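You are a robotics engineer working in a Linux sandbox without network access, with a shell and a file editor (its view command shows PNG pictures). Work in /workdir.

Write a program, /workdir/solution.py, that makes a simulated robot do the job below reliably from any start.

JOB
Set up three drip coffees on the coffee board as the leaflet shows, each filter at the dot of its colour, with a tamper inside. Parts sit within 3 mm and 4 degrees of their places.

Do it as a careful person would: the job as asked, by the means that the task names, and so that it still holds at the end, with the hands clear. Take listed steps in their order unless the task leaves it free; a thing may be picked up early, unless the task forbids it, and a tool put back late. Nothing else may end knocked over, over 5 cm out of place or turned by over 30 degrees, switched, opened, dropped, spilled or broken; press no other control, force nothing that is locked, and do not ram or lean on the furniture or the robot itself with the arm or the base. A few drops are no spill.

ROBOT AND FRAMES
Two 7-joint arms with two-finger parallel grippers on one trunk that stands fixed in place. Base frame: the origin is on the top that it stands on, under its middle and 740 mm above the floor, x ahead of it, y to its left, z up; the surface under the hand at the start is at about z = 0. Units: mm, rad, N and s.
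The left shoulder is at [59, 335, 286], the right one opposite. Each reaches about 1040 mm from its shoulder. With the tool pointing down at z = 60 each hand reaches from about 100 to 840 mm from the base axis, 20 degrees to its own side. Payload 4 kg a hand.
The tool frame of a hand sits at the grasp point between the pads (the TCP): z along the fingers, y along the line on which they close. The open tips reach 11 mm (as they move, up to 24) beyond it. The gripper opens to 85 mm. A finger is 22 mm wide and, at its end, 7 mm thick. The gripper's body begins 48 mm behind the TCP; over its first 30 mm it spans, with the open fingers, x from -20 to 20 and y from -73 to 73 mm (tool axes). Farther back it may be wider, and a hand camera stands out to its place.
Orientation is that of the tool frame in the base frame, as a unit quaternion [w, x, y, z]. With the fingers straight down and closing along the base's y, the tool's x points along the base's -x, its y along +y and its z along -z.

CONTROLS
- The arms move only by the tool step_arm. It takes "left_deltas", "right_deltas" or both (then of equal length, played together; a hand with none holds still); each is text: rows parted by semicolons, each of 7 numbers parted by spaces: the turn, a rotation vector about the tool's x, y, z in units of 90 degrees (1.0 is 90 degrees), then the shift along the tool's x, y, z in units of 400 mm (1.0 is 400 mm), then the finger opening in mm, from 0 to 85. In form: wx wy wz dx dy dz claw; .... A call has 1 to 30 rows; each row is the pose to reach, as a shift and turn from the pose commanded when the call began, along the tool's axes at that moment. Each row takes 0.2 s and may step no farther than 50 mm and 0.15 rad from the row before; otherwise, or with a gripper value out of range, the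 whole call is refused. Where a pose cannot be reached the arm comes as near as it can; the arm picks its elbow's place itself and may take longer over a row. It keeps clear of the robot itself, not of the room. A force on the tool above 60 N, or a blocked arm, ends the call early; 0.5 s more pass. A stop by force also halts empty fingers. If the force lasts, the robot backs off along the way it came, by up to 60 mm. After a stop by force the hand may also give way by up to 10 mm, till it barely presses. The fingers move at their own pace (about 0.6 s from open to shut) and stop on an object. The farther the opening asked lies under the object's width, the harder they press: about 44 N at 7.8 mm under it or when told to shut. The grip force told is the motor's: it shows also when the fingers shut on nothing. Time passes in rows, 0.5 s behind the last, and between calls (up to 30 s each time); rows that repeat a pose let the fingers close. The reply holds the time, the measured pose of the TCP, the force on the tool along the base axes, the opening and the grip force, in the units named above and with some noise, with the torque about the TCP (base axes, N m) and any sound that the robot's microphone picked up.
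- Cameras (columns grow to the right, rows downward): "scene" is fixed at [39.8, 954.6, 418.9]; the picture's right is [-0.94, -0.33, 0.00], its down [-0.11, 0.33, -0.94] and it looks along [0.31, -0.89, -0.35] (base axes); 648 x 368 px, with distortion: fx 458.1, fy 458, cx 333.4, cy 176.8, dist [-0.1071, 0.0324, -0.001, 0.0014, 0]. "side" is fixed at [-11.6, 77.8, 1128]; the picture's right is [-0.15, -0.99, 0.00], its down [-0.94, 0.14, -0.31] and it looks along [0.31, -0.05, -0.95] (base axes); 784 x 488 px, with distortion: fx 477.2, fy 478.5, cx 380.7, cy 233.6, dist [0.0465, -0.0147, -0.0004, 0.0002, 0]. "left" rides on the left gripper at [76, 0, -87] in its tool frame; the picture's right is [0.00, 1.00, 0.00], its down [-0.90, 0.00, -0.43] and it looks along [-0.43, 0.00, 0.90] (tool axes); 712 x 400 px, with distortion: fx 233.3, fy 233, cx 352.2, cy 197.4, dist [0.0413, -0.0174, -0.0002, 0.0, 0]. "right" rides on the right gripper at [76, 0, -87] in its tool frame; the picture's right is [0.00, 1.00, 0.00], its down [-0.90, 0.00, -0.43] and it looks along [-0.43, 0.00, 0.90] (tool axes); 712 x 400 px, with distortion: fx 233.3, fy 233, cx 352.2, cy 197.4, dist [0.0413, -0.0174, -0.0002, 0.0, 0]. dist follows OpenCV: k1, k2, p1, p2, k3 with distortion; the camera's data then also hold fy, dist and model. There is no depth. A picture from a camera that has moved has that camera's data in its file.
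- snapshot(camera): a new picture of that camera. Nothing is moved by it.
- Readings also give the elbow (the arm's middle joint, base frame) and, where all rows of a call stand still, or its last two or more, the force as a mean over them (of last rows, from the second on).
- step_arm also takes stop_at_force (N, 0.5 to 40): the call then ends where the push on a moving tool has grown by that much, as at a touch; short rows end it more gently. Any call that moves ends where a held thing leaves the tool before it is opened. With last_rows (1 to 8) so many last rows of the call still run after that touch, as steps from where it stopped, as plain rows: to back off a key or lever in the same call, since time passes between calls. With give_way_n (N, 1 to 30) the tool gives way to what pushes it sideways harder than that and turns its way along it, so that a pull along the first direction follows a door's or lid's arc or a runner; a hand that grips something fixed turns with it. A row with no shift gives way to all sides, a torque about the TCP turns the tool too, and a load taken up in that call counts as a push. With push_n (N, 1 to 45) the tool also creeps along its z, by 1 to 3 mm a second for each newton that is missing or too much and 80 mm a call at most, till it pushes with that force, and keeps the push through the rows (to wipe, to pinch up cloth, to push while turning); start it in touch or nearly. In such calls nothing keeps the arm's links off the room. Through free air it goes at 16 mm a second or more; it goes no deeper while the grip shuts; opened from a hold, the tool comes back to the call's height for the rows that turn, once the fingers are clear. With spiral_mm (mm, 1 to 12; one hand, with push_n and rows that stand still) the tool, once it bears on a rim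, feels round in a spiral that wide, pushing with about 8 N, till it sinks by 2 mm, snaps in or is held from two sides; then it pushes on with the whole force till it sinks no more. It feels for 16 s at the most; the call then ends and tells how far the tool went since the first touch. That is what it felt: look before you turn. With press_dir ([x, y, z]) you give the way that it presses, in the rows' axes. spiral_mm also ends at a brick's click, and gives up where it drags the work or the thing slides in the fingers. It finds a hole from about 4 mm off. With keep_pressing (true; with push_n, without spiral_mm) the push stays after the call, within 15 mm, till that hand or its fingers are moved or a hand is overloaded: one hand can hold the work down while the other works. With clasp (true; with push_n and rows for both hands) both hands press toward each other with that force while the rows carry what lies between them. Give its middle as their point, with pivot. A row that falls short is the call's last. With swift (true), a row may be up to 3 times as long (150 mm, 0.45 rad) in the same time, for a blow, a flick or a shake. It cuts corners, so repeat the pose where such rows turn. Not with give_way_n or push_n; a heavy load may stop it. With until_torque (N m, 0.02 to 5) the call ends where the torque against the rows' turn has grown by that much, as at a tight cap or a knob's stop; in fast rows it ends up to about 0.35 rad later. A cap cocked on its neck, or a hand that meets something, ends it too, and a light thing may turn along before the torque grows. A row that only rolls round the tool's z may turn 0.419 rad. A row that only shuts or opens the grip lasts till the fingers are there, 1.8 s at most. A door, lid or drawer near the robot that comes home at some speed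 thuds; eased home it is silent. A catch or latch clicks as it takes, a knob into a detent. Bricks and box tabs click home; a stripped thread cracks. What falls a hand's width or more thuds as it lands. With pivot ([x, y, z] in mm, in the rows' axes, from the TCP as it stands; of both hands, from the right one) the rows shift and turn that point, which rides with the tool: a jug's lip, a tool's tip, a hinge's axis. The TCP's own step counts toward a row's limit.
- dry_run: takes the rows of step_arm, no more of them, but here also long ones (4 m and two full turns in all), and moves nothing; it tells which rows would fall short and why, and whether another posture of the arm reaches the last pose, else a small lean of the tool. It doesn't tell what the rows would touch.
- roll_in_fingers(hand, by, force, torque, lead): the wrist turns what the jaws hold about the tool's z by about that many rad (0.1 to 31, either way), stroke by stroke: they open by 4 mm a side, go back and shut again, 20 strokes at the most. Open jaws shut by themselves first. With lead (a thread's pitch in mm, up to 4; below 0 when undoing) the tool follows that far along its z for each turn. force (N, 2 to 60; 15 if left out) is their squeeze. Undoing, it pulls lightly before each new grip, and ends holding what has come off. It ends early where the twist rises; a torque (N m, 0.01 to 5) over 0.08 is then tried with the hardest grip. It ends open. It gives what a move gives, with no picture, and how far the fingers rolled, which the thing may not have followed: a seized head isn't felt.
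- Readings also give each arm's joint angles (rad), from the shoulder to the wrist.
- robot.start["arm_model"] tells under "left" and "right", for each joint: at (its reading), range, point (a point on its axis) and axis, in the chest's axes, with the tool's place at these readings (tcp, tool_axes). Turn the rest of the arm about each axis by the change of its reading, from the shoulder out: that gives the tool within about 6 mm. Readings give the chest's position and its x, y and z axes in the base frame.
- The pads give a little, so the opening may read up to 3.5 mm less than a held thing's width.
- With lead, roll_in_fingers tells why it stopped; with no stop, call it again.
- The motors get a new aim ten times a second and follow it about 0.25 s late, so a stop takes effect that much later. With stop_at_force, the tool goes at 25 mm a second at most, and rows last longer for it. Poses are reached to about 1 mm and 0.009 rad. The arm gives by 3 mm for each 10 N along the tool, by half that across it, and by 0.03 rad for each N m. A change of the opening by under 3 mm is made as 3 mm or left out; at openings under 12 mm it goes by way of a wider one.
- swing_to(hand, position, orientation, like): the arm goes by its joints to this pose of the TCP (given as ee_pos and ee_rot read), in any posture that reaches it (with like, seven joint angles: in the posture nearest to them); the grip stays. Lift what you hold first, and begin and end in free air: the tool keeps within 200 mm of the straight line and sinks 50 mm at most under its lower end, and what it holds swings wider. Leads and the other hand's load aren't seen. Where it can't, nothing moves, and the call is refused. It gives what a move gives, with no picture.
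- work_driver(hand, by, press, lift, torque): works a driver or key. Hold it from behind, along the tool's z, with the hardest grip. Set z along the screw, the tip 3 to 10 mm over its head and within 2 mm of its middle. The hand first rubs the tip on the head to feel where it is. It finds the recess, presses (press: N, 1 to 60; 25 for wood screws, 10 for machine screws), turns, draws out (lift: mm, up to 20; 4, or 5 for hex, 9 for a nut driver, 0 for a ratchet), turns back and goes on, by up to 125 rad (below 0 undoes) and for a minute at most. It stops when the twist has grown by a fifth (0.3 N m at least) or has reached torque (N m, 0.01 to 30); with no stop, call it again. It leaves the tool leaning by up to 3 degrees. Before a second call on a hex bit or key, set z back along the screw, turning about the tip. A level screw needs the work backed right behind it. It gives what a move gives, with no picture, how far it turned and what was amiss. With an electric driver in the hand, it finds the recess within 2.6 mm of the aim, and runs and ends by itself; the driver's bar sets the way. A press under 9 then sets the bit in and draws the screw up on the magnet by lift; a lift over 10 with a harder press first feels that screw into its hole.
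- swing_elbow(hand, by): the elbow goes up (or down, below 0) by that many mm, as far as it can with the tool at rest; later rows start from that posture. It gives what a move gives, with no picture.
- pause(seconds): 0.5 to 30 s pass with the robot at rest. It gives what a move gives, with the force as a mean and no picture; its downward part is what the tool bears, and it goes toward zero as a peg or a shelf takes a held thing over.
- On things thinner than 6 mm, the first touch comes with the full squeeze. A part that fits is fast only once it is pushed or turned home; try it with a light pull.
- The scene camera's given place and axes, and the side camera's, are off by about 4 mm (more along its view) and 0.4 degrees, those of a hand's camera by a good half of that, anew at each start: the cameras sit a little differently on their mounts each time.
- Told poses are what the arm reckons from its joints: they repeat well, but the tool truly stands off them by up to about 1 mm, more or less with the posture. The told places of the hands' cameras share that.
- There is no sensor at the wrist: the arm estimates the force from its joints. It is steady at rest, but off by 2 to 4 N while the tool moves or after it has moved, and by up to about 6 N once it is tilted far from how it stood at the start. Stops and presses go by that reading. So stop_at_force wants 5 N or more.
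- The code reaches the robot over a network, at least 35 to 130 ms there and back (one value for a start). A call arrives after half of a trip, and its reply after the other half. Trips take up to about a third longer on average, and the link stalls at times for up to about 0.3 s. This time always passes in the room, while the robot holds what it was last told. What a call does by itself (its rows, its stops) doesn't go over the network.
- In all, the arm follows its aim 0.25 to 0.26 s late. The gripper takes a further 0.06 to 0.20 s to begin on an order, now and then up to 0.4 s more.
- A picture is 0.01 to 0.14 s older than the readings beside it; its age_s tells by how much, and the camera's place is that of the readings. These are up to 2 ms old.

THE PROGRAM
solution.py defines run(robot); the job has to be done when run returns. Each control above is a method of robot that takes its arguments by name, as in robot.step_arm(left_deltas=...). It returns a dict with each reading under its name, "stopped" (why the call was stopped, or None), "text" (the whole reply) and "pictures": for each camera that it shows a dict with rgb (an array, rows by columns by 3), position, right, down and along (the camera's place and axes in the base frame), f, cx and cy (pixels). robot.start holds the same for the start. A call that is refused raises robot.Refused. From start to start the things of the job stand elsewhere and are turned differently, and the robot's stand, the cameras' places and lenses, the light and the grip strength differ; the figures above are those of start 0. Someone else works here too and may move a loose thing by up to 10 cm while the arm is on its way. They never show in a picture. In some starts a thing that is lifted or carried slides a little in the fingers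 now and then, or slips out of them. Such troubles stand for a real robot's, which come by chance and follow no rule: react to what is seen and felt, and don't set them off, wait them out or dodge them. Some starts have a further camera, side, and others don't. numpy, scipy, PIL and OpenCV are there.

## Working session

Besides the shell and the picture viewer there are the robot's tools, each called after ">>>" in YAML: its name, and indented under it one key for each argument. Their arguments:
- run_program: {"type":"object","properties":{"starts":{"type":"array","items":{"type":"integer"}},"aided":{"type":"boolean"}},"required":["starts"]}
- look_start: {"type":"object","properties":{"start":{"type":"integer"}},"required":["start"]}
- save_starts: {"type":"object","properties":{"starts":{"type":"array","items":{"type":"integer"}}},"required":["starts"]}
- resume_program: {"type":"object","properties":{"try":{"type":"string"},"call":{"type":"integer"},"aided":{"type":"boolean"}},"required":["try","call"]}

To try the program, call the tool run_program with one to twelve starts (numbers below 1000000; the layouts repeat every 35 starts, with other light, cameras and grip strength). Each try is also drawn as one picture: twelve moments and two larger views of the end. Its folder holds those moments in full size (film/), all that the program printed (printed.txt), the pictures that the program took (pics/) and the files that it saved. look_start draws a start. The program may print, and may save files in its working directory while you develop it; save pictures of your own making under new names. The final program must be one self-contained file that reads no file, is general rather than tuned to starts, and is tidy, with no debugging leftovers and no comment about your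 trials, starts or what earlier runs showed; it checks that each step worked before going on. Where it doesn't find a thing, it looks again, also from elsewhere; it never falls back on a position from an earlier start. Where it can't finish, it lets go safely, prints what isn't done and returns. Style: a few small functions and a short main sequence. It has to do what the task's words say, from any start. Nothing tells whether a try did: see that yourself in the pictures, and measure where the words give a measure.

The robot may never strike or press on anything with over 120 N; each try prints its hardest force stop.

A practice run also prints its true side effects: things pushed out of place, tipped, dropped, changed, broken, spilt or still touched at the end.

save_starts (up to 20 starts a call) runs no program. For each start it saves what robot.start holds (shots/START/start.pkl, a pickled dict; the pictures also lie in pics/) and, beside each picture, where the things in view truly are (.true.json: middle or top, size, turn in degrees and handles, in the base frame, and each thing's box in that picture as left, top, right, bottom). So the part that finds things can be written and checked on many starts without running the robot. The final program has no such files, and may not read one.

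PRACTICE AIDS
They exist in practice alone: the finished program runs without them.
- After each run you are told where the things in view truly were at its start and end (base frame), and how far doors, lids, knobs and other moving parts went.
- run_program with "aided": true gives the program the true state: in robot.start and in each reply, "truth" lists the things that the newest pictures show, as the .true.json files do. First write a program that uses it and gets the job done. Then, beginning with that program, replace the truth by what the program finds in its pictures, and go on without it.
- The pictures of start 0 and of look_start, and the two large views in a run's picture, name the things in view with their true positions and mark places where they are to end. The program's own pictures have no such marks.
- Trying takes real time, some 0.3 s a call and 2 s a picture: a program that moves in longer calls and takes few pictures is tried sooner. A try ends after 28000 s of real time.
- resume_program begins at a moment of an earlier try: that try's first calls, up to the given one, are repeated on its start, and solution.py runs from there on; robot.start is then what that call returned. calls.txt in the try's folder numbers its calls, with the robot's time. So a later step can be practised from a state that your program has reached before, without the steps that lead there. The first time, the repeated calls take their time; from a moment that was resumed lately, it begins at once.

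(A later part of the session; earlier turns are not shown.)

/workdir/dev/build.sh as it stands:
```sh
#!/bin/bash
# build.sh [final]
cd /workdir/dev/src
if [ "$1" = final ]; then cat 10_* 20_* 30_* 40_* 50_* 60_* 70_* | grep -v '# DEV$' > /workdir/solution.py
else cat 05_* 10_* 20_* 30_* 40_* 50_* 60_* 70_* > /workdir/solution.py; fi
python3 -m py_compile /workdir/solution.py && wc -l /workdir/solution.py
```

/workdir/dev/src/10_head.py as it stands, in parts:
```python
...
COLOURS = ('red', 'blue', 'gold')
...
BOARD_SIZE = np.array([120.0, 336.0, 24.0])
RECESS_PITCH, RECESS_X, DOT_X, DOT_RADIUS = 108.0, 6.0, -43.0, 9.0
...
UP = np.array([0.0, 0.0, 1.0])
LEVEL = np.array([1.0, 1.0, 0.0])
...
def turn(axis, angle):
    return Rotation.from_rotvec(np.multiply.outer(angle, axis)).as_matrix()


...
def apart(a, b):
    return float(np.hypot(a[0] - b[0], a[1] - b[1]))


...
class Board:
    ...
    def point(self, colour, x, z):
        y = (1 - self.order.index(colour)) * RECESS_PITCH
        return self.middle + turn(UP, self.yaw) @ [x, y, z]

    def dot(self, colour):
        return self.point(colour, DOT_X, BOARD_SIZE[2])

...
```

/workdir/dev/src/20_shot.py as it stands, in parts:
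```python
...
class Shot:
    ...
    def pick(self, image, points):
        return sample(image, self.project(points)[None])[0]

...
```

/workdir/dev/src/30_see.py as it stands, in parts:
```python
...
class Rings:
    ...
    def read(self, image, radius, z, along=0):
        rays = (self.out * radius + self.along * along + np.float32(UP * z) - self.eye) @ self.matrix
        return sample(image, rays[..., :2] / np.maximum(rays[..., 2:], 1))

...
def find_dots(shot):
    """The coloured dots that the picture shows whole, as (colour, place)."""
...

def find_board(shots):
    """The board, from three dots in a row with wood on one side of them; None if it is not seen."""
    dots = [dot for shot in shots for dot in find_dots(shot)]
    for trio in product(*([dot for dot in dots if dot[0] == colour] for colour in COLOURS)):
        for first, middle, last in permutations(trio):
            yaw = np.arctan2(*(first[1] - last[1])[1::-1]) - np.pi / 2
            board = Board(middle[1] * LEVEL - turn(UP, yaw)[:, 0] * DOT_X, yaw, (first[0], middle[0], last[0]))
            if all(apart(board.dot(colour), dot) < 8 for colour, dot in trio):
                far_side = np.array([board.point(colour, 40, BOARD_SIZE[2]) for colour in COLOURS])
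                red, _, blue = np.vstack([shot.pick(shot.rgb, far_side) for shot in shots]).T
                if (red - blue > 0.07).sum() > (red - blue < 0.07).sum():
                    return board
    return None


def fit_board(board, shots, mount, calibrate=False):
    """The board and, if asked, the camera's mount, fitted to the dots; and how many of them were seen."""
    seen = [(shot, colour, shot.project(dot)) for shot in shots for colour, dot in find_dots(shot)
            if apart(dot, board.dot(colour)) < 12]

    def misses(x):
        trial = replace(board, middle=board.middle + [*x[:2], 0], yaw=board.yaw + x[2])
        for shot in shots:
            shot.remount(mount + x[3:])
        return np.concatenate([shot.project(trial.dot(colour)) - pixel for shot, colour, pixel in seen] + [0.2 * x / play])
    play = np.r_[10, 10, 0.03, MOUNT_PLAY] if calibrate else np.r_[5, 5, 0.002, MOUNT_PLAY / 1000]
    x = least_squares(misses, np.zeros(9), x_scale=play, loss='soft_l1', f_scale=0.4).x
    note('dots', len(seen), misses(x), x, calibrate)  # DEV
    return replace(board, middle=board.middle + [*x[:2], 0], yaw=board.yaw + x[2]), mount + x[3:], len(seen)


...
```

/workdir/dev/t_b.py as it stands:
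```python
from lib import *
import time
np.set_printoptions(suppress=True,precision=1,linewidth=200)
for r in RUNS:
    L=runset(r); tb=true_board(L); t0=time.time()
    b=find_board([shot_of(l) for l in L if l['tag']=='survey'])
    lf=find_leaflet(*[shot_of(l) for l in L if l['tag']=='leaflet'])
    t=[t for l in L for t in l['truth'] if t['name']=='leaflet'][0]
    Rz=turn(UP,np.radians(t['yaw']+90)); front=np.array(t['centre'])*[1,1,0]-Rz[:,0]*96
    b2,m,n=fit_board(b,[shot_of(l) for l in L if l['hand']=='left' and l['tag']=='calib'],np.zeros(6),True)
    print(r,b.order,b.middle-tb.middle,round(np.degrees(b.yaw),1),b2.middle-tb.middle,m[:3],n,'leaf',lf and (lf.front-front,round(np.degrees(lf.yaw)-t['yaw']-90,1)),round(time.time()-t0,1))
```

```bash
cd /workdir/dev; export OMP_NUM_THREADS=1 OPENBLAS_NUM_THREADS=1; python3 - <<'E'
p='src/30_see.py'; s=open(p).read()
old=s[s.index('def find_board'):s.index('def fit_board')]
new='''def find_board(shots):
    """The board, from three dots in a row with wood on one side of them; None if it is not seen."""
    def support(board):
        far_side = np.array([board.point(colour, 40, BOARD_SIZE[2]) for colour in COLOURS])
        red, _, blue = np.vstack([shot.pick(shot.rgb, far_side) for shot in shots]).T
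        hits = [colour for colour, dot in dots if apart(dot, board.dot(colour)) < 8]
        return len(hits) * (set(hits) == set(COLOURS)) * ((red - blue > 0.07).sum() > (red - blue < 0.07).sum())
    dots, boards = [dot for shot in shots for dot in find_dots(shot)], []
    for (first, a), (last, b) in permutations(dots, 2):
        if first != last and abs(apart(a, b) - 2 * RECESS_PITCH) < 8:
            yaw = np.arctan2(b[0] - a[0], a[1] - b[1])
            order = first, *set(COLOURS) - {first, last}, last
            boards.append(Board((a + b) / 2 * LEVEL - turn(UP, yaw)[:, 0] * DOT_X, yaw, order))
    return max(filter(support, boards), key=support, default=None)


'''
s=s.replace(old,new)
open(p,'w').write(s)
E
python3 t_b.py; ./build.sh
```

```text
007_start1 ('red', 'blue', 'gold') [ 0.7 -4.4  0. ] -0.6 [-0.  -0.9  0. ] [ 2.6 -1.2  1.2] 15 leaf (array([-5., -4.,  0.]), np.float64(0.6)) 2.9
008_start2 ('red', 'blue', 'gold') [ 1.5 -1.5  0. ] -0.1 [ 0.6 -0.3  0. ] [-0.  -1.3  3. ] 15 leaf (array([-4.1,  0.6,  0. ]), np.float64(0.0)) 2.5
008_start4 ('red', 'blue', 'gold') [-3.5  1.   0. ] -0.2 [-0.6 -0.3  0. ] [-0.4  1.4 -3. ] 15 leaf (array([-0.8, -0.5,  0. ]), np.float64(-0.7)) 2.5
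008_start6 ('red', 'blue', 'gold') [-0.5  2.   0. ] 0.3 [0.4 0.7 0. ] [-0.  -0.8 -0.6] 15 leaf (array([-3. , -0.2,  0. ]), np.float64(0.6)) 2.6
008_start13 ('red', 'blue', 'gold') [ 1.2 -1.1  0. ] -0.2 [-0.6  0.1  0. ] [ 0.9 -2.9 -2.6] 15 leaf (array([3.3, 0.5, 0. ]), np.float64(0.0)) 2.5
008_start14 ('red', 'blue', 'gold') [-0.9  2.1  0. ] -1.5 [-0.8 -0.1  0. ] [-0.  -0.5 -3.4] 15 leaf (array([1.9, 0.9, 0. ]), np.float64(0.1)) 2.5
1273 /workdir/solution.py
```

>>> run_program:
  starts: [13,3,5,14]
  aided: true

```text
start 13: the program ran to its end; ended at 449 s after 309 calls; force stops 0; side effects: none; picture: runs/010_start13/film.png
truly, at the start (base frame, mm): small coffee glass middle [400.0, 118.0, 41.0], turned 83.0 degrees; red drip plate middle [211.0, 389.0, 8.0], turned 108.0 degrees; red filter cup middle [427.0, -49.0, 30.0], turned -56.0 degrees; coffee tamper middle [279.0, -416.0, 18.0], turned 26.0 degrees; red filter lid middle [96.0, -13.0, 14.0], turned 85.0 degrees; small coffee glass middle [284.0, 502.0, 41.0], turned 96.0 degrees; blue drip plate middle [469.0, 451.0, 8.0], turned -42.0 degrees; blue filter cup middle [126.0, -226.0, 30.0], turned -110.0 degrees; coffee tamper middle [347.0, -276.0, 18.0], turned -15.0 degrees; blue filter lid middle [289.0, -151.0, 14.0], turned -155.0 degrees; small coffee glass middle [341.0, 385.0, 41.0], turned -95.0 degrees; gold drip plate middle [85.0, 560.0, 8.0], turned 55.0 degrees; gold filter cup middle [462.0, -160.0, 30.0], turned -51.0 degrees; coffee tamper middle [643.0, -155.0, 18.0], turned 98.0 degrees; gold filter lid middle [138.0, 99.0, 14.0], turned -49.0 degrees; leaflet middle [584.0, 159.0, 133.0], turned -88.0 degrees
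truly, at the end (base frame, mm): small coffee glass middle [293.0, 149.0, 57.0], turned 122.0 degrees; red drip plate middle [293.0, 256.0, 100.0], turned -79.0 degrees; red filter cup middle [427.0, -49.0, 30.0], turned -56.0 degrees; coffee tamper middle [279.0, -416.0, 18.0], turned 26.0 degrees; red filter lid middle [96.0, -13.0, 14.0], turned 85.0 degrees; small coffee glass middle [293.0, 42.0, 57.0], turned -8.0 degrees; blue drip plate middle [294.0, 149.0, 100.0], turned -126.0 degrees; blue filter cup middle [293.0, 148.0, 126.0], turned -65.0 degrees; coffee tamper middle [294.0, 149.0, 136.0], turned 12.0 degrees; blue filter lid middle [294.0, 148.0, 164.0], turned -128.0 degrees; small coffee glass middle [294.0, 258.0, 57.0], turned -123.0 degrees; gold drip plate middle [293.0, 40.0, 100.0], turned -95.0 degrees; gold filter cup middle [294.0, 41.0, 126.0], turned -67.0 degrees; coffee tamper middle [294.0, 41.0, 136.0], turned 101.0 degrees; gold filter lid middle [294.0, 40.0, 164.0], turned -45.0 degrees
-0.3 score 0.97 err [-0.4 0.3 -0.3] tilt 0 tool tilt -0.00
  below blue cup score 1.00 err [-0.3 -0.5 0.0] tilt 0 off [-0.6 -1.2]
  held  [0.0 -0.2 -0.4] lean -0.2 score 1.00 err [-0.7 0.0 0.2] tilt 0 tool tilt -0.00
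  seated blue lid [-0.1 -0.5 0.1]
  check blue lid score 0.99 err [-0.4 -0.1 0.0] tilt 0 off [0.7 -1.0]
t418.4 plan gold lid [139 100 0] ('left', '[246.13 -1.23 40.80 0.77 0.21]') 1.18
  far gold lid score 0.84 err [-0.4 -0.1 0.0] tilt 0
  near gold lid score 0.91 err [-1.0 0.3 0.0] tilt 0
  grip gold lid score 1.00 err [-0.8 0.2 0.0] tilt 1 w 14.7 in tool [-4.6 -0.5 41.0]
  held  [0.1 -0.2 0.2] lean -0.2 score 0.98 err [-1.2 0.2 0.3] tilt 1 tool tilt 0.21
  dots 0 rms  [0.0 0.0] [0.00] 
  below gold cup score 1.00 err [-0.2 -0.4 0.0] tilt 0 off [-0.0 -1.0]
  held  [0.2 -0.3 0.4] lean -0.2 score 0.98 err [-0.9 0.5 0.6] tilt 1 tool tilt 0.21
  seated gold lid [-0.5 -0.8 -0.2]
  check gold lid score 1.00 err [-0.5 -0.8 0.0] tilt 0 off [-0.4 -1.6]
Not done: plate at the red dot, cup at the red dot, tamper at the red dot, lid at the red dot
robot time 449.2 wall 650 cpu 47
........................................................................................................................................................................................................................................................................................................................................................................................................................................................................................................................................................................................................................................................................................................................................................................................................................................................................................................................................................................................................................................................................................................................................................................................................................................................................................................................................................................................................................................................

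start 3: the program ran to its end; ended at 511 s after 357 calls; force stops 0; side effects: none; picture: runs/010_start3/film.png
truly, at the start (base frame, mm): small coffee glass middle [370.0, 311.0, 41.0], turned -109.0 degrees; red drip plate middle [186.0, 348.0, 8.0], turned -133.0 degrees; red filter cup middle [423.0, -519.0, 30.0], turned 140.0 degrees; coffee tamper middle [271.0, -369.0, 18.0], turned -114.0 degrees; red filter lid middle [594.0, -412.0, 14.0], turned -122.0 degrees; small coffee glass middle [466.0, 447.0, 41.0], turned -81.0 degrees; blue drip plate middle [514.0, 318.0, 8.0], turned -65.0 degrees; blue filter cup middle [156.0, 10.0, 30.0], turned 128.0 degrees; coffee tamper middle [443.0, -416.0, 18.0], turned -41.0 degrees; blue filter lid middle [308.0, -278.0, 14.0], turned 107.0 degrees; small coffee glass middle [153.0, 179.0, 41.0], turned -15.0 degrees; gold drip plate middle [468.0, 149.0, 8.0], turned -141.0 degrees; gold filter cup middle [217.0, -258.0, 30.0], turned 163.0 degrees; coffee tamper middle [521.0, -256.0, 18.0], turned -92.0 degrees; gold filter lid middle [247.0, -465.0, 14.0], turned -162.0 degrees; leaflet middle [654.0, 19.0, 133.0], turned -88.0 degrees
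truly, at the end (base frame, mm): small coffee glass middle [344.0, 1.0, 57.0], turned -170.0 degrees; red drip plate middle [345.0, 109.0, 100.0], turned 135.0 degrees; red filter cup middle [345.0, 109.0, 126.0], turned -154.0 degrees; coffee tamper middle [345.0, 0.0, 136.0], turned -58.0 degrees; red filter lid middle [345.0, 109.0, 164.0], turned -52.0 degrees; small coffee glass middle [345.0, -106.0, 57.0], turned -166.0 degrees; blue drip plate middle [344.0, 1.0, 100.0], turned -128.0 degrees; blue filter cup middle [345.0, 0.0, 126.0], turned 118.0 degrees; coffee tamper middle [347.0, -108.0, 136.0], turned 10.0 degrees; blue filter lid middle [345.0, 0.0, 164.0], turned 143.0 degrees; small coffee glass middle [344.0, 109.0, 57.0], turned -11.0 degrees; gold drip plate middle [346.0, -106.0, 100.0], turned 26.0 degrees; gold filter cup middle [346.0, -108.0, 126.0], turned 162.0 degrees; coffee tamper middle [346.0, 109.0, 136.0], turned -44.0 degrees; gold filter lid middle [347.0, -109.0, 164.0], turned -89.0 degrees
6 41.0]
  held SLID [-0.0 -0.3 -3.9] lean -0.1 score 1.00 err [-0.2 -0.2 -0.6] tilt 0 tool tilt 0.21
  dots 0 rms  [0.0 0.0] [0.00] 
  below blue cup score 1.00 err [0.3 -0.0 0.0] tilt 0 off [0.8 0.3]
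  held  [0.1 -0.8 0.1] lean -0.1 score 0.99 err [0.2 -0.4 0.5] tilt 0 tool tilt 0.21
  seated blue lid [0.3 -0.2 -0.2]
  check blue lid score 1.00 err [0.7 -0.5 0.0] tilt 0 off [0.8 -0.3]
t479.8 plan gold lid [249 -466 0] ('right', '[235.60 0.63 40.80 0.52 0.21]') 1.11
  far gold lid score 0.86 err [1.1 0.5 0.0] tilt 0
  near gold lid score 0.91 err [0.7 0.4 0.0] tilt 0
  grip gold lid score 1.00 err [0.5 -0.3 0.0] tilt 0 w 14.8 in tool [-4.5 0.2 40.4]
  held  [-0.2 -0.6 -0.7] lean -0.1 score 1.00 err [0.9 0.0 -0.2] tilt 0 tool tilt 0.20
  dots 0 rms  [0.0 0.0] [0.00] 
  below gold cup score 1.00 err [0.8 -0.4 0.0] tilt 0 off [2.6 -0.1]
  held  [-0.3 -0.4 -0.4] lean -0.1 score 1.00 err [0.3 -0.1 -0.0] tilt 0 tool tilt 0.20
  seated gold lid [1.1 -0.7 0.1]
  check gold lid score 1.00 err [0.3 -0.2 0.0] tilt 0 off [1.0 -0.9]
All three coffees are set up.
robot time 511.0 wall 750 cpu 48
........................................................................................................................................................................................................................................................................................................................................................................................................................................................................................................................................................................................................................................................................................................................................................................................................................................................................................................................................................................................................................................................................................................................................................................................................................................................................................................................................................................................................................................................

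start 5: the program ran to its end; ended at 500 s after 356 calls; force stops 0; side effects: none; picture: runs/010_start5/film.png
truly, at the start (base frame, mm): small coffee glass middle [203.0, 185.0, 41.0], turned 54.0 degrees; red drip plate middle [225.0, 349.0, 8.0], turned 140.0 degrees; red filter cup middle [459.0, -153.0, 30.0], turned -137.0 degrees; coffee tamper middle [171.0, -409.0, 18.0], turned -139.0 degrees; red filter lid middle [615.0, -363.0, 14.0], turned 68.0 degrees; small coffee glass middle [476.0, 117.0, 41.0], turned 169.0 degrees; blue drip plate middle [544.0, 488.0, 8.0], turned 89.0 degrees; blue filter cup middle [257.0, -147.0, 30.0], turned -139.0 degrees; coffee tamper middle [348.0, -141.0, 18.0], turned -48.0 degrees; blue filter lid middle [59.0, -160.0, 14.0], turned 101.0 degrees; small coffee glass middle [369.0, 326.0, 41.0], turned -106.0 degrees; gold drip plate middle [222.0, 542.0, 8.0], turned 154.0 degrees; gold filter cup middle [454.0, -39.0, 30.0], turned -5.0 degrees; coffee tamper middle [530.0, -273.0, 18.0], turned 139.0 degrees; gold filter lid middle [334.0, -328.0, 14.0], turned 18.0 degrees; leaflet middle [654.0, 110.0, 133.0], turned -93.0 degrees
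truly, at the end (base frame, mm): small coffee glass middle [344.0, -8.0, 57.0], turned 35.0 degrees; red drip plate middle [343.0, 206.0, 100.0], turned 21.0 degrees; red filter cup middle [344.0, 207.0, 126.0], turned -95.0 degrees; coffee tamper middle [345.0, -7.0, 136.0], turned 148.0 degrees; red filter lid middle [343.0, 207.0, 164.0], turned 118.0 degrees; small coffee glass middle [345.0, 99.0, 57.0], turned -157.0 degrees; blue drip plate middle [346.0, 99.0, 100.0], turned 92.0 degrees; blue filter cup middle [346.0, 99.0, 126.0], turned -125.0 degrees; coffee tamper middle [344.0, 208.0, 136.0], turned -13.0 degrees; blue filter lid middle [346.0, 99.0, 164.0], turned -98.0 degrees; small coffee glass middle [343.0, 208.0, 57.0], turned -128.0 degrees; gold drip plate middle [345.0, -8.0, 100.0], turned 37.0 degrees; gold filter cup middle [345.0, -7.0, 126.0], turned -56.0 degrees; coffee tamper middle [347.0, 99.0, 136.0], turned 152.0 degrees; gold filter lid middle [345.0, -8.0, 164.0], turned 66.0 degrees
eld SLID [-2.2 0.4 1.0] lean -0.7 score 0.91 err [-0.9 0.4 0.2] tilt 1 tool tilt -0.42
  dots 1 rms 0.0 [-2.4 -1.9] [0.00] 
  below blue cup score 0.99 err [-0.1 -0.3 0.0] tilt 0 off [2.1 -0.7]
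  held  [0.1 0.5 0.1] lean 0.3 score 0.86 err [-0.6 0.4 0.1] tilt 1 tool tilt -0.41
  seated blue lid [0.2 0.7 0.0]
  check blue lid score 0.82 err [-1.5 -0.1 -0.0] tilt 0 off [0.2 0.3]
t469.6 plan gold lid [336 -326 0] ('right', '[276.51 -0.01 39.47 0.52 0.00]') 0.57
  far gold lid score 0.84 err [-2.7 -0.6 0.0] tilt 0
  near gold lid score 0.91 err [-1.6 -0.3 0.0] tilt 0
  grip gold lid score 1.00 err [-2.2 -0.2 0.0] tilt 0 w 14.8 in tool [-0.7 0.1 39.5]
  held  [0.1 0.2 0.3] lean -0.6 score 1.00 err [-1.2 -0.3 -0.1] tilt 0 tool tilt -0.00
  dots 2 rms 0.11 [-1.4 0.3] [0.05] 
  below gold cup score 1.00 err [-1.3 -0.7 0.0] tilt 0 off [2.0 1.2]
  held  [0.1 -0.1 0.5] lean -0.6 score 0.97 err [-1.5 0.2 0.6] tilt 0 tool tilt -0.00
  seated gold lid [0.9 0.5 0.1]
  check gold lid score 1.00 err [-0.8 -0.6 0.0] tilt 0 off [0.9 -0.4]
All three coffees are set up.
robot time 499.8 wall 731 cpu 49
........................................................................................................................................................................................................................................................................................................................................................................................................................................................................................................................................................................................................................................................................................................................................................................................................................................................................................................................................................................................................................................................................................................................................................................................................................................................................................................................................................................................................................................................

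start 14: the program ran to its end; ended at 458 s after 330 calls; force stops 0; side effects: none; picture: runs/010_start14/film.png
truly, at the start (base frame, mm): small coffee glass middle [166.0, 111.0, 41.0], turned 126.0 degrees; red drip plate middle [458.0, 429.0, 8.0], turned 180.0 degrees; red filter cup middle [399.0, -52.0, 30.0], turned -169.0 degrees; coffee tamper middle [182.0, -231.0, 18.0], turned 139.0 degrees; red filter lid middle [225.0, -47.0, 14.0], turned 164.0 degrees; small coffee glass middle [399.0, 529.0, 41.0], turned -32.0 degrees; blue drip plate middle [462.0, 304.0, 8.0], turned 12.0 degrees; blue filter cup middle [129.0, -108.0, 30.0], turned -61.0 degrees; coffee tamper middle [331.0, -165.0, 18.0], turned 48.0 degrees; blue filter lid middle [588.0, -92.0, 14.0], turned -4.0 degrees; small coffee glass middle [218.0, 383.0, 41.0], turned -122.0 degrees; gold drip plate middle [54.0, 482.0, 8.0], turned 156.0 degrees; gold filter cup middle [477.0, 122.0, 30.0], turned -32.0 degrees; coffee tamper middle [499.0, -43.0, 18.0], turned -109.0 degrees; gold filter lid middle [448.0, -199.0, 14.0], turned 3.0 degrees; leaflet middle [649.0, 226.0, 133.0], turned -89.0 degrees
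truly, at the end (base frame, mm): small coffee glass middle [344.0, 198.0, 57.0], turned -164.0 degrees; red drip plate middle [346.0, 306.0, 100.0], turned 176.0 degrees; red filter cup middle [345.0, 305.0, 126.0], turned -126.0 degrees; coffee tamper middle [182.0, -231.0, 18.0], turned 139.0 degrees; red filter lid middle [345.0, 305.0, 164.0], turned -134.0 degrees; small coffee glass middle [344.0, 90.0, 57.0], turned -59.0 degrees; blue drip plate middle [344.0, 197.0, 100.0], turned 7.0 degrees; blue filter cup middle [345.0, 196.0, 126.0], turned -5.0 degrees; coffee tamper middle [346.0, 195.0, 136.0], turned 84.0 degrees; blue filter lid middle [346.0, 195.0, 164.0], turned 10.0 degrees; small coffee glass middle [345.0, 307.0, 57.0], turned -165.0 degrees; gold drip plate middle [343.0, 89.0, 100.0], turned -9.0 degrees; gold filter cup middle [477.0, 122.0, 30.0], turned -32.0 degrees; coffee tamper middle [346.0, 305.0, 136.0], turned -74.0 degrees; gold filter lid middle [448.0, -199.0, 14.0], turned 3.0 degrees
0] tilt 0 off [3.3 -2.9]
  held  [-0.1 -0.4 -0.9] lean -0.1 score 0.99 err [-0.3 0.1 -0.3] tilt 0 tool tilt 0.00
  seated red lid [-0.2 0.2 -0.1]
  check red lid score 1.00 err [-1.0 -1.1 0.0] tilt 0 off [-0.2 -1.1]
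t424.3 plan blue lid [586 -91 0] ('left', '[674.03 -0.67 39.47 0.52 0.00]') 1.38
  far blue lid score 0.84 err [-0.7 -0.1 0.0] tilt 0
t428.7 plan blue lid [587 -92 0] ('left', '[672.06 -0.68 40.80 0.53 -0.21]') 2.0
  far blue lid score 0.84 err [-1.3 0.2 0.0] tilt 0
  near blue lid score 0.91 err [-1.0 0.6 0.0] tilt 0
  grip blue lid score 1.00 err [-0.8 0.2 0.0] tilt 1 w 14.8 in tool [4.6 -0.4 41.1]
  held  [0.0 -0.2 -0.2] lean -0.2 score 1.00 err [-0.7 0.4 -0.2] tilt 1 tool tilt -0.21
  below blue cup score 1.00 err [0.2 -0.2 0.0] tilt 0 off [1.9 -4.3]
  held  [0.1 -0.3 -0.2] lean -0.3 score 0.95 err [-0.9 0.5 -0.2] tilt 1 tool tilt -0.21
  seated blue lid [0.6 0.3 -0.2]
  check blue lid score 0.95 err [-0.4 -0.3 0.0] tilt 0 off [1.0 -0.7]
Not done: plate at the gold dot, cup at the gold dot, tamper at the gold dot, lid at the gold dot
robot time 457.8 wall 666 cpu 49
........................................................................................................................................................................................................................................................................................................................................................................................................................................................................................................................................................................................................................................................................................................................................................................................................................................................................................................................................................................................................................................................................................................................................................................................................................................................................................................................................................................................................................................................
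```

```bash
cd /workdir/runs; grep -v '^\.\.\.' 010_start13/printed.txt | cut -c1-220 | head -90
```

```text
  dots 17 rms 0.11 [0.1 0.9] [0.23] ('[1.3 1.1 -3.3]', '[-0.41 0.14 0.02]')
  dots 16 rms 0.09 [-1.9 -0.9] [0.30] ('[0.8 -2.7 -2.6]', '[-0.12 -0.10 -0.06]')
board [287.4 150.2 0.0] 0.2 ('red', 'blue', 'gold') leaflet [488 154 0] 1.7 parts 16 t 113.3
  red cup [428 -48] 0.79 e1; blue plate [468 451] 0.79 e1; tamper [281 -415] 0.79 e2; red plate [210 388] 0.78 e2; tamper [348 -274] 0.78 e2; glass [399 118] 0.78 e1; gold cup [464 -160] 0.77 e2; red lid [96 -12] 0.77 e1
t113.3 plan glass [339 385 0] ('left', '[284.53 0.20 75.71 0.52 0.00]') 0.6
  far glass score 0.84 err [-1.4 0.5 0.0] tilt 0
  near glass score 0.87 err [-1.5 0.6 0.0] tilt 0
  grip glass score 0.99 err [-0.3 0.5 0.0] tilt 0 w 57.3 in tool [0.1 0.4 75.6]
  held  [0.0 0.1 0.7] lean 0.1 score 1.00 err [-0.7 -0.4 0.3] tilt 0 tool tilt -0.00
  held  [-0.1 0.2 0.6] lean 0.1 score 1.00 err [-1.1 0.2 0.3] tilt 0 tool tilt -0.00
  seated glass [-0.2 -0.0 -0.2]
  check glass score 0.99 err [-0.7 0.0 0.0] tilt 0 off [-0.2 0.1]
t152.9 plan glass [399 118 0] ('left', '[400.24 -0.56 75.71 0.52 0.00]') 1.02
  far glass score 0.86 err [-0.9 0.3 0.0] tilt 0
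  near glass score 0.86 err [-0.7 0.5 0.0] tilt 0
  grip glass score 1.00 err [-0.3 -0.6 0.0] tilt 0 w 57.3 in tool [-0.6 -0.3 76.0]
  held  [-0.3 0.6 -0.0] lean -0.0 score 1.00 err [-0.7 0.3 0.3] tilt 0 tool tilt -0.00
  held  [-0.6 0.6 -0.4] lean -0.1 score 0.97 err [-0.3 1.0 0.5] tilt 0 tool tilt 0.00
  seated glass [-0.4 -0.6 0.2]
  check glass score 0.91 err [-0.7 -0.3 0.0] tilt 0 off [-0.8 -0.8]
t175.2 plan glass [282 502 0] ('left', '[281.47 0.66 75.71 0.52 0.00]') 0.66
  far glass score 0.87 err [-0.3 1.1 0.0] tilt 0
  near glass score 0.87 err [-0.6 1.0 0.0] tilt 0
  grip glass score 1.00 err [-0.3 0.3 0.0] tilt 0 w 57.3 in tool [-0.8 0.3 75.9]
  held  [-0.2 -0.8 0.7] lean 0.2 score 0.90 err [0.1 -0.7 0.2] tilt 0 tool tilt 0.00
  held  [-0.2 -0.7 0.6] lean 0.1 score 0.99 err [-0.7 -0.6 0.7] tilt 0 tool tilt 0.00
  seated glass [-0.7 0.3 -0.1]
  check glass score 0.79 err [-0.2 -1.0 0.0] tilt 0 off [-1.2 -0.6]
t200.9 plan red plate [210 388 0] ('left', '[163.08 0.38 19.36 3.91 -0.42]') 2.23
  far red plate score 0.89 err [1.6 -0.4 0.0] tilt 0
  near red plate score 0.89 err [1.6 -0.6 0.0] tilt 0
  grip red plate score 0.96 err [2.1 -0.6 0.0] tilt 1 w 76.2 in tool [4.3 -1.3 19.6]
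  held  [0.3 0.0 -0.4] lean -0.2 score 0.62 err [2.6 0.3 -0.6] tilt 2 tool tilt -0.42
  dots 0 rms  [0.0 0.0] [0.00] 
  below glass score 1.00 err [0.5 0.5 0.0] tilt 0 off [1.2 0.8]
  held  [0.1 0.3 -0.4] lean -0.3 score 0.75 err [2.0 0.8 -0.6] tilt 1 tool tilt -0.42
  seated red plate [0.2 1.1 -0.7]
  check red plate score 1.00 err [0.1 0.8 0.0] tilt 0 off [-1.1 -1.9]
step_arm was refused: 97.5 is not a number from 0 to 85; trying again
step_arm was refused: 97.5 is not a number from 0 to 85; trying again
step_arm was refused: 97.5 is not a number from 0 to 85; trying again
step_arm was refused: 97.5 is not a number from 0 to 85; trying again
step_arm was refused: 97.5 is not a number from 0 to 85; trying again
step_arm was refused: 97.5 is not a number from 0 to 85; trying again
step_arm was refused: 97.5 is not a number from 0 to 85; trying again
step_arm was refused: 97.5 is not a number from 0 to 85; trying again
t236.8 plan blue plate [468 452 0] ('left', '[425.56 0.29 16.90 0.79 0.00]') 1.05
  far blue plate score 0.88 err [-0.6 1.0 0.0] tilt 0
  near blue plate score 0.92 err [-0.4 1.2 0.0] tilt 0
  grip blue plate score 1.00 err [-0.8 1.1 0.0] tilt 0 w 75.5 in tool [0.9 0.4 17.7]
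  held  [0.1 -0.4 0.6] lean 0.0 score 1.00 err [-0.7 -0.4 0.4] tilt 0 tool tilt -0.00
  below glass score 0.88 err [0.2 -0.6 0.0] tilt 0 off [-0.8 -0.6]
  held  [0.2 -0.4 0.2] lean -0.3 score 1.00 err [-1.4 0.0 0.0] tilt 0 tool tilt -0.00
  seated blue plate [-0.2 0.3 0.0]
  check blue plate score 1.00 err [-0.7 -0.3 -0.0] tilt 0 off [-0.0 -0.6]
t261.5 plan gold plate [84 558 0] ('left', '[230.51 1.47 18.47 0.52 0.21]') 1.29
  far gold plate score 0.86 err [-1.6 1.1 0.0] tilt 0
  near gold plate score 0.88 err [-1.4 1.1 0.0] tilt 0
  grip gold plate score 1.00 err [-1.3 0.8 0.0] tilt 1 w 77.4 in tool [-3.2 0.5 18.8]
  held  [1.0 0.1 -0.1] lean 0.5 score 1.00 err [0.9 -0.1 -1.1] tilt 1 tool tilt 0.20
  dots 0 rms  [0.0 0.0] [0.00] 
  below glass score 0.98 err [-0.4 -0.9 0.0] tilt 0 off [-2.0 -0.4]
  held  [0.1 -0.1 0.8] lean -0.1 score 1.00 err [-0.8 -0.0 0.0] tilt 1 tool tilt 0.20
  seated gold plate [0.5 -0.1 -0.6]
  check gold plate score 1.00 err [-0.5 -0.7 -0.0] tilt 0 off [0.5 -0.9]
t290.6 plan blue cup [126 -226 0] ('left', '[558.03 -1.45 57.36 0.26 -0.21]') 2.08
  far blue cup score 0.76 err [0.5 -0.7 0.0] tilt 0
  t296.5 MOVED blue cup [126 -227 0] -> [125 -159 0] score 0.91 err [-0.5 -0.0 0.0]
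  near blue cup score 0.91 err [-0.2 -0.4 0.0] tilt 0
t296.5 plan blue cup [125 -159 0] ('left', '[493.16 -1.44 55.93 0.52 0.00]') 1.01
  far blue cup score 0.91 err [-0.1 -0.2 0.0] tilt 0
  near blue cup score 0.91 err [-0.3 -0.3 0.0] tilt 0
  grip blue cup score 0.99 err [-0.6 -0.5 0.0] tilt 0 w 56.3 in tool [0.2 -1.0 56.0]
  held  [0.1 -0.1 -0.3] lean -0.1 score 1.00 err [0.3 0.7 -1.0] tilt 0 tool tilt 0.00
  below blue plate score 1.00 err [-0.7 -0.1 0.0] tilt 0 off [-0.1 -1.0]
  held  [-0.6 -0.3 0.4] lean 0.4 score 1.00 err [-0.5 -0.1 0.3] tilt 0 tool tilt 0.00
  seated blue cup [-0.9 -0.2 -0.4]
  check blue cup score 1.00 err [-0.2 -0.2 0.0] tilt 0 off [-0.5 -0.4]
t320.8 plan gold cup [464 -160 0] ('left', '[634.98 -0.88 55.93 0.52 0.00]') 1.36
  far gold cup score 0.77 err [0.4 0.0 0.0] tilt 0
  near gold cup score 0.79 err [-0.6 -0.0 0.0] tilt 0
  grip gold cup score 1.00 err [-0.0 -0.2 -1.0] tilt 0 w 56.0 in tool [0.1 -0.9 55.8]
  held  [0.0 -0.3 0.0] lean 0.0 score 1.00 err [0.3 -0.1 0.0] tilt 0 tool tilt -0.00
  dots 0 rms  [0.0 0.0] [0.00] 
  below gold plate score 1.00 err [-0.1 -0.1 0.0] tilt 0 off [0.1 -1.0]
  held  [-0.4 -0.6 0.6] lean 0.4 score 1.00 err [-0.3 -0.2 -0.1] tilt 0 tool tilt -0.01
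  seated gold cup [0.4 0.1 -0.6]
  check gold cup score 1.00 err [-0.8 -0.1 0.0] tilt 0 off [-0.5 0.0]
t344.5 plan tamper [348 -276 0] ('left', '[671.27 -1.13 47.49 0.52 0.00]') 1.36
  far tamper score 0.84 err [-1.2 1.3 -0.5] tilt 0
```

```bash
cd /workdir/runs; for s in 14 3 5; do echo == $s; grep -v '^\.\.\.' 010_start$s/printed.txt | grep -v -E '^  (far|near|grip|held  |below|seated|check|dots 0)' | cut -c1-200; done
```

```text
== 14
  dots 16 rms 0.13 [-0.0 -1.7] [1.38] ('[-4.3 -0.0 2.7]', '[0.14 0.03 0.15]')
  dots 17 rms 0.16 [0.3 -0.2] [0.55] ('[-0.1 -0.5 -3.5]', '[0.02 -0.03 -0.01]')
board [337.4 199.8 0.0] 0.55 ('red', 'blue', 'gold') leaflet [545 226 0] 1.7 parts 16 t 107.0
  blue plate [462 303] 0.79 e2; tamper [330 -165] 0.79 e1; red plate [457 427] 0.79 e2; tamper [497 -43] 0.79 e2; gold cup [477 122] 0.79 e0; blue cup [129 -108] 0.79 e0; tamper [181 -232] 0.78 e2; gl
t107.0 plan glass [219 381 0] ('left', '[167.31 0.31 77.67 0.78 0.42]') 1.65
  t126.5 DRIFT left [1.53 -0.56 1.96 2.29 0.31 1.00 2.23]
  t128.5 DRIFT left [1.60 -0.62 2.02 2.35 0.38 0.88 2.16]
  t130.4 DRIFT left [1.62 -0.63 2.05 2.37 0.40 0.85 2.14]
  t132.3 DRIFT left [1.73 -0.69 2.16 2.43 0.48 0.72 2.07]
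  t133.5 DRIFT left [1.72 -0.69 2.16 2.43 0.48 0.72 2.07]
  t135.2 DRIFT left [1.41 -0.50 1.84 2.14 0.22 1.21 2.31]
  t137.8 DRIFT left [2.35 -0.88 2.00 1.49 0.49 1.57 2.31]
  dots 2 rms 0.13 [0.7 -1.4] [-0.00] 
  t140.3 DRIFT left [2.31 -0.82 2.04 2.00 0.50 1.13 2.14]
  t141.4 DRIFT left [2.31 -0.84 2.05 2.01 0.52 1.12 2.13]
  t142.9 DRIFT left [2.33 -0.87 2.06 2.02 0.55 1.09 2.12]
  t144.2 DRIFT left [2.33 -0.86 2.07 2.02 0.55 1.10 2.11]
  t145.4 DRIFT left [2.27 -0.77 1.97 1.97 0.45 1.23 2.15]
  t146.9 DRIFT left [2.33 -0.88 2.03 1.69 0.51 1.39 2.25]
t146.9 plan glass [166 110 0] ('left', '[244.58 -1.12 75.71 0.52 0.00]') 0.64
  t150.5 DRIFT left [1.10 -0.32 1.89 1.67 0.31 1.38 2.49]
t182.7 plan glass [400 528 0] ('left', '[393.62 0.53 75.71 0.52 0.00]') 0.98
  dots 3 rms 0.05 [-1.2 0.6] [0.02] 
t222.4 plan red plate [458 429 0] ('left', '[410.28 0.24 16.90 0.52 0.00]') 0.93
  dots 1 rms 0.0 [2.3 -0.4] [-0.00] 
t243.8 plan blue plate [463 304 0] ('left', '[403.96 -0.07 16.90 0.79 0.00]') 1.53
t263.0 plan gold plate [52 480 0] ('left', '[152.77 1.61 19.36 2.63 -0.42]') 2.16
  t273.4 MOVED gold plate [55 481 0] -> [131 471 0] score 0.85 err [-11.6 0.6 0.0]
t273.4 plan gold plate [131 471 0] ('left', '[159.82 1.09 19.36 2.37 -0.42]') 2.14
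  t277.0 MOVED gold plate [131 471 0] -> [144 468 0] score 0.84 err [-0.1 -1.5 0.0]
t277.0 plan gold plate [144 468 0] ('left', '[164.05 1.01 19.36 2.37 -0.42]') 2.15
step_arm was refused: 97.5 is not a number from 0 to 85; trying again
step_arm was refused: 97.5 is not a number from 0 to 85; trying again
step_arm was refused: 97.5 is not a number from 0 to 85; trying again
step_arm was refused: 97.5 is not a number from 0 to 85; trying again
step_arm was refused: 97.5 is not a number from 0 to 85; trying again
step_arm was refused: 97.5 is not a number from 0 to 85; trying again
step_arm was refused: 97.5 is not a number from 0 to 85; trying again
step_arm was refused: 97.5 is not a number from 0 to 85; trying again
t301.2 plan red cup [398 -52 0] ('left', '[509.69 -0.85 55.93 0.52 0.00]') 1.05
t324.9 plan blue cup [129 -108 0] ('left', '[443.31 -1.41 55.93 1.05 0.00]') 1.1
t350.7 plan tamper [498 -42 0] ('left', '[574.29 -0.70 47.49 0.52 0.00]') 1.16
t374.5 plan tamper [332 -167 0] ('left', '[566.06 -1.07 47.49 0.52 0.00]') 1.15
t400.9 plan red lid [223 -45 0] ('left', '[409.01 -1.16 39.47 0.52 0.00]') 0.83
t424.3 plan blue lid [586 -91 0] ('left', '[674.03 -0.67 39.47 0.52 0.00]') 1.38
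t428.7 plan blue lid [587 -92 0] ('left', '[672.06 -0.68 40.80 0.53 -0.21]') 2.0
Not done: plate at the gold dot, cup at the gold dot, tamper at the gold dot, lid at the gold dot
robot time 457.8 wall 666 cpu 49
== 3
  dots 17 rms 0.12 [4.0 0.6] [-0.15] ('[0.5 1.9 -1.7]', '[-0.08 0.27 0.10]')
  dots 16 rms 0.08 [-0.2 0.8] [-0.18] ('[1.1 1.3 -0.0]', '[-0.27 0.20 0.05]')
board [338.3 0.5 0.0] -0.22 ('red', 'blue', 'gold') leaflet [557 15 0] 1.4 parts 16 t 108.5
  blue plate [514 319] 0.79 e1; blue cup [156 9] 0.79 e1; tamper [272 -370] 0.79 e1; red lid [594 -413] 0.78 e1; gold plate [469 149] 0.78 e1; red cup [424 -520] 0.78 e1; tamper [443 -416] 0.78 e1; re
t108.5 plan glass [153 179 0] ('left', '[177.67 -1.01 77.67 0.78 0.42]') 1.66
t148.7 plan glass [372 311 0] ('left', '[312.25 -0.06 75.71 0.52 0.00]') 0.73
t171.7 plan glass [467 448 0] ('left', '[423.40 0.28 75.71 0.52 0.00]') 0.92
  held SLID [-1.1 0.9 5.0] lean 0.2 score 1.00 err [0.4 -0.2 0.1] tilt 1 tool tilt -0.00
t197.4 plan red plate [187 348 0] ('left', '[131.52 0.12 19.56 2.38 -0.59]') 2.52
t225.0 plan blue plate [514 319 0] ('left', '[453.96 -0.02 16.90 0.52 0.00]') 1.21
t247.0 plan gold plate [468 150 0] ('left', '[445.33 -0.41 16.90 3.14 0.00]') 1.45
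t278.0 plan red cup [424 -520 0] ('right', '[413.43 0.49 57.87 0.52 0.42]') 2.14
  t292.9 MOVED tamper [519 -255 0] -> [523 -263 0] score 0.78 err [1.6 -6.6 -0.5]
t313.6 plan blue cup [156 9 0] ('right', '[352.90 -1.30 55.93 0.52 0.00]') 0.93
t336.5 plan gold cup [219 -258 0] ('right', '[176.63 -0.41 57.87 0.77 0.42]') 1.81
t360.3 plan tamper [523 -263 0] ('right', '[467.37 -0.15 47.49 0.52 0.00]') 0.95
  held SLID [-1.6 -1.1 -0.1] lean 1.0 score 0.91 err [-0.6 -1.0 -0.6] tilt 0 tool tilt 0.00
t383.4 plan tamper [272 -370 0] ('right', '[218.85 0.20 48.83 0.51 0.21]') 1.1
  held SLID [-0.3 -0.3 -1.7] lean -0.3 score 1.00 err [0.0 -0.8 0.1] tilt 1 tool tilt 0.21
t409.9 plan tamper [443 -417 0] ('right', '[392.95 0.22 47.49 0.52 0.00]') 0.8
  held SLID [-1.4 -0.5 0.5] lean 1.7 score 0.92 err [-0.6 -1.0 0.7] tilt 0 tool tilt -0.01
t433.8 plan red lid [595 -413 0] ('right', '[541.23 0.15 39.47 0.52 0.00]') 1.09
  held SLID [-0.2 -0.4 -3.4] lean -0.1 score 1.00 err [0.1 0.3 -0.6] tilt 1 tool tilt -0.00
t456.9 plan blue lid [309 -279 0] ('right', '[256.99 -0.20 40.80 0.52 0.21]') 1.16
  held SLID [-0.0 -0.3 -3.9] lean -0.1 score 1.00 err [-0.2 -0.2 -0.6] tilt 0 tool tilt 0.21
t479.8 plan gold lid [249 -466 0] ('right', '[235.60 0.63 40.80 0.52 0.21]') 1.11
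All three coffees are set up.
robot time 511.0 wall 750 cpu 48
== 5
  dots 17 rms 0.18 [2.3 1.4] [1.95] ('[-3.2 2.3 -0.1]', '[0.04 0.08 0.19]')
  dots 16 rms 0.16 [2.5 1.3] [-0.23] ('[1.8 -0.5 0.9]', '[-0.20 0.09 -0.03]')
board [339.2 100.3 0.0] 0.15 ('red', 'blue', 'gold') leaflet [551 118 0] -3.2 parts 16 t 108.6
  tamper [346 -143] 0.79 e3; gold plate [223 543] 0.78 e2; red cup [457 -155] 0.78 e2; red lid [612 -363] 0.78 e3; red plate [227 349] 0.78 e2; blue plate [545 489] 0.78 e1; tamper [167 -410] 0.78 e4;
t108.6 plan glass [370 325 0] ('left', '[309.64 -0.02 75.71 0.52 0.00]') 0.66
  t127.7 MOVED blue plate [545 489 0] -> [536 484 0] score 0.59 err [-7.8 -4.2 0.0]
t146.4 plan glass [473 116 0] ('left', '[465.19 -0.48 75.71 0.52 0.00]') 1.11
t166.9 plan glass [204 184 0] ('left', '[205.26 -0.79 77.15 0.52 0.21]') 1.11
t189.8 plan red plate [226 349 0] ('left', '[169.87 0.10 19.36 2.63 -0.42]') 2.07
  held SLID [2.8 0.1 -0.3] lean 0.2 score 0.74 err [2.7 0.3 -0.3] tilt 0 tool tilt -0.42
t218.7 plan blue plate [536 484 0] ('left', '[500.36 0.31 16.90 0.52 0.00]') 1.64
  t221.9 MOVED blue plate [536 484 0] -> [545 490 0] score 0.87 err [0.6 1.6 0.0]
t221.9 plan blue plate [545 490 0] ('left', '[508.98 0.32 18.47 0.26 -0.21]') 2.1
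t243.0 plan gold plate [223 543 0] ('left', '[268.37 0.92 16.90 0.52 0.00]') 0.77
t269.1 plan red cup [457 -155 0] ('left', '[626.83 -0.88 55.93 0.26 0.00]') 1.33
t291.3 plan blue cup [255 -149 0] ('left', '[517.46 -1.18 55.93 0.52 0.00]') 1.22
t314.8 plan gold cup [455 -39 0] ('left', '[540.54 -0.75 55.93 1.05 0.00]') 1.32
t337.2 plan tamper [350 -141 0] ('left', '[552.76 -1.02 47.49 0.52 0.00]') 1.14
t359.5 plan tamper [528 -273 0] ('left', '[759.70 -0.91 48.83 0.53 -0.21]') 2.17
t384.4 plan tamper [167 -410 0] ('left', '[745.19 -1.42 48.83 2.35 0.21]') 3.4
t409.9 plan red lid [612 -363 0] ('right', '[554.93 0.07 41.01 1.30 0.42]') 3.01
  tight way 13.561811818049932
t442.6 plan blue lid [59 -161 0] ('right', '[174.54 -1.54 41.01 3.89 -0.42]') 2.12
  held SLID [-2.2 0.4 1.0] lean -0.7 score 0.91 err [-0.9 0.4 0.2] tilt 1 tool tilt -0.42
  dots 1 rms 0.0 [-2.4 -1.9] [0.00] 
t469.6 plan gold lid [336 -326 0] ('right', '[276.51 -0.01 39.47 0.52 0.00]') 0.57
  dots 2 rms 0.11 [-1.4 0.3] [0.05] 
All three coffees are set up.
robot time 499.8 wall 731 cpu 49
```

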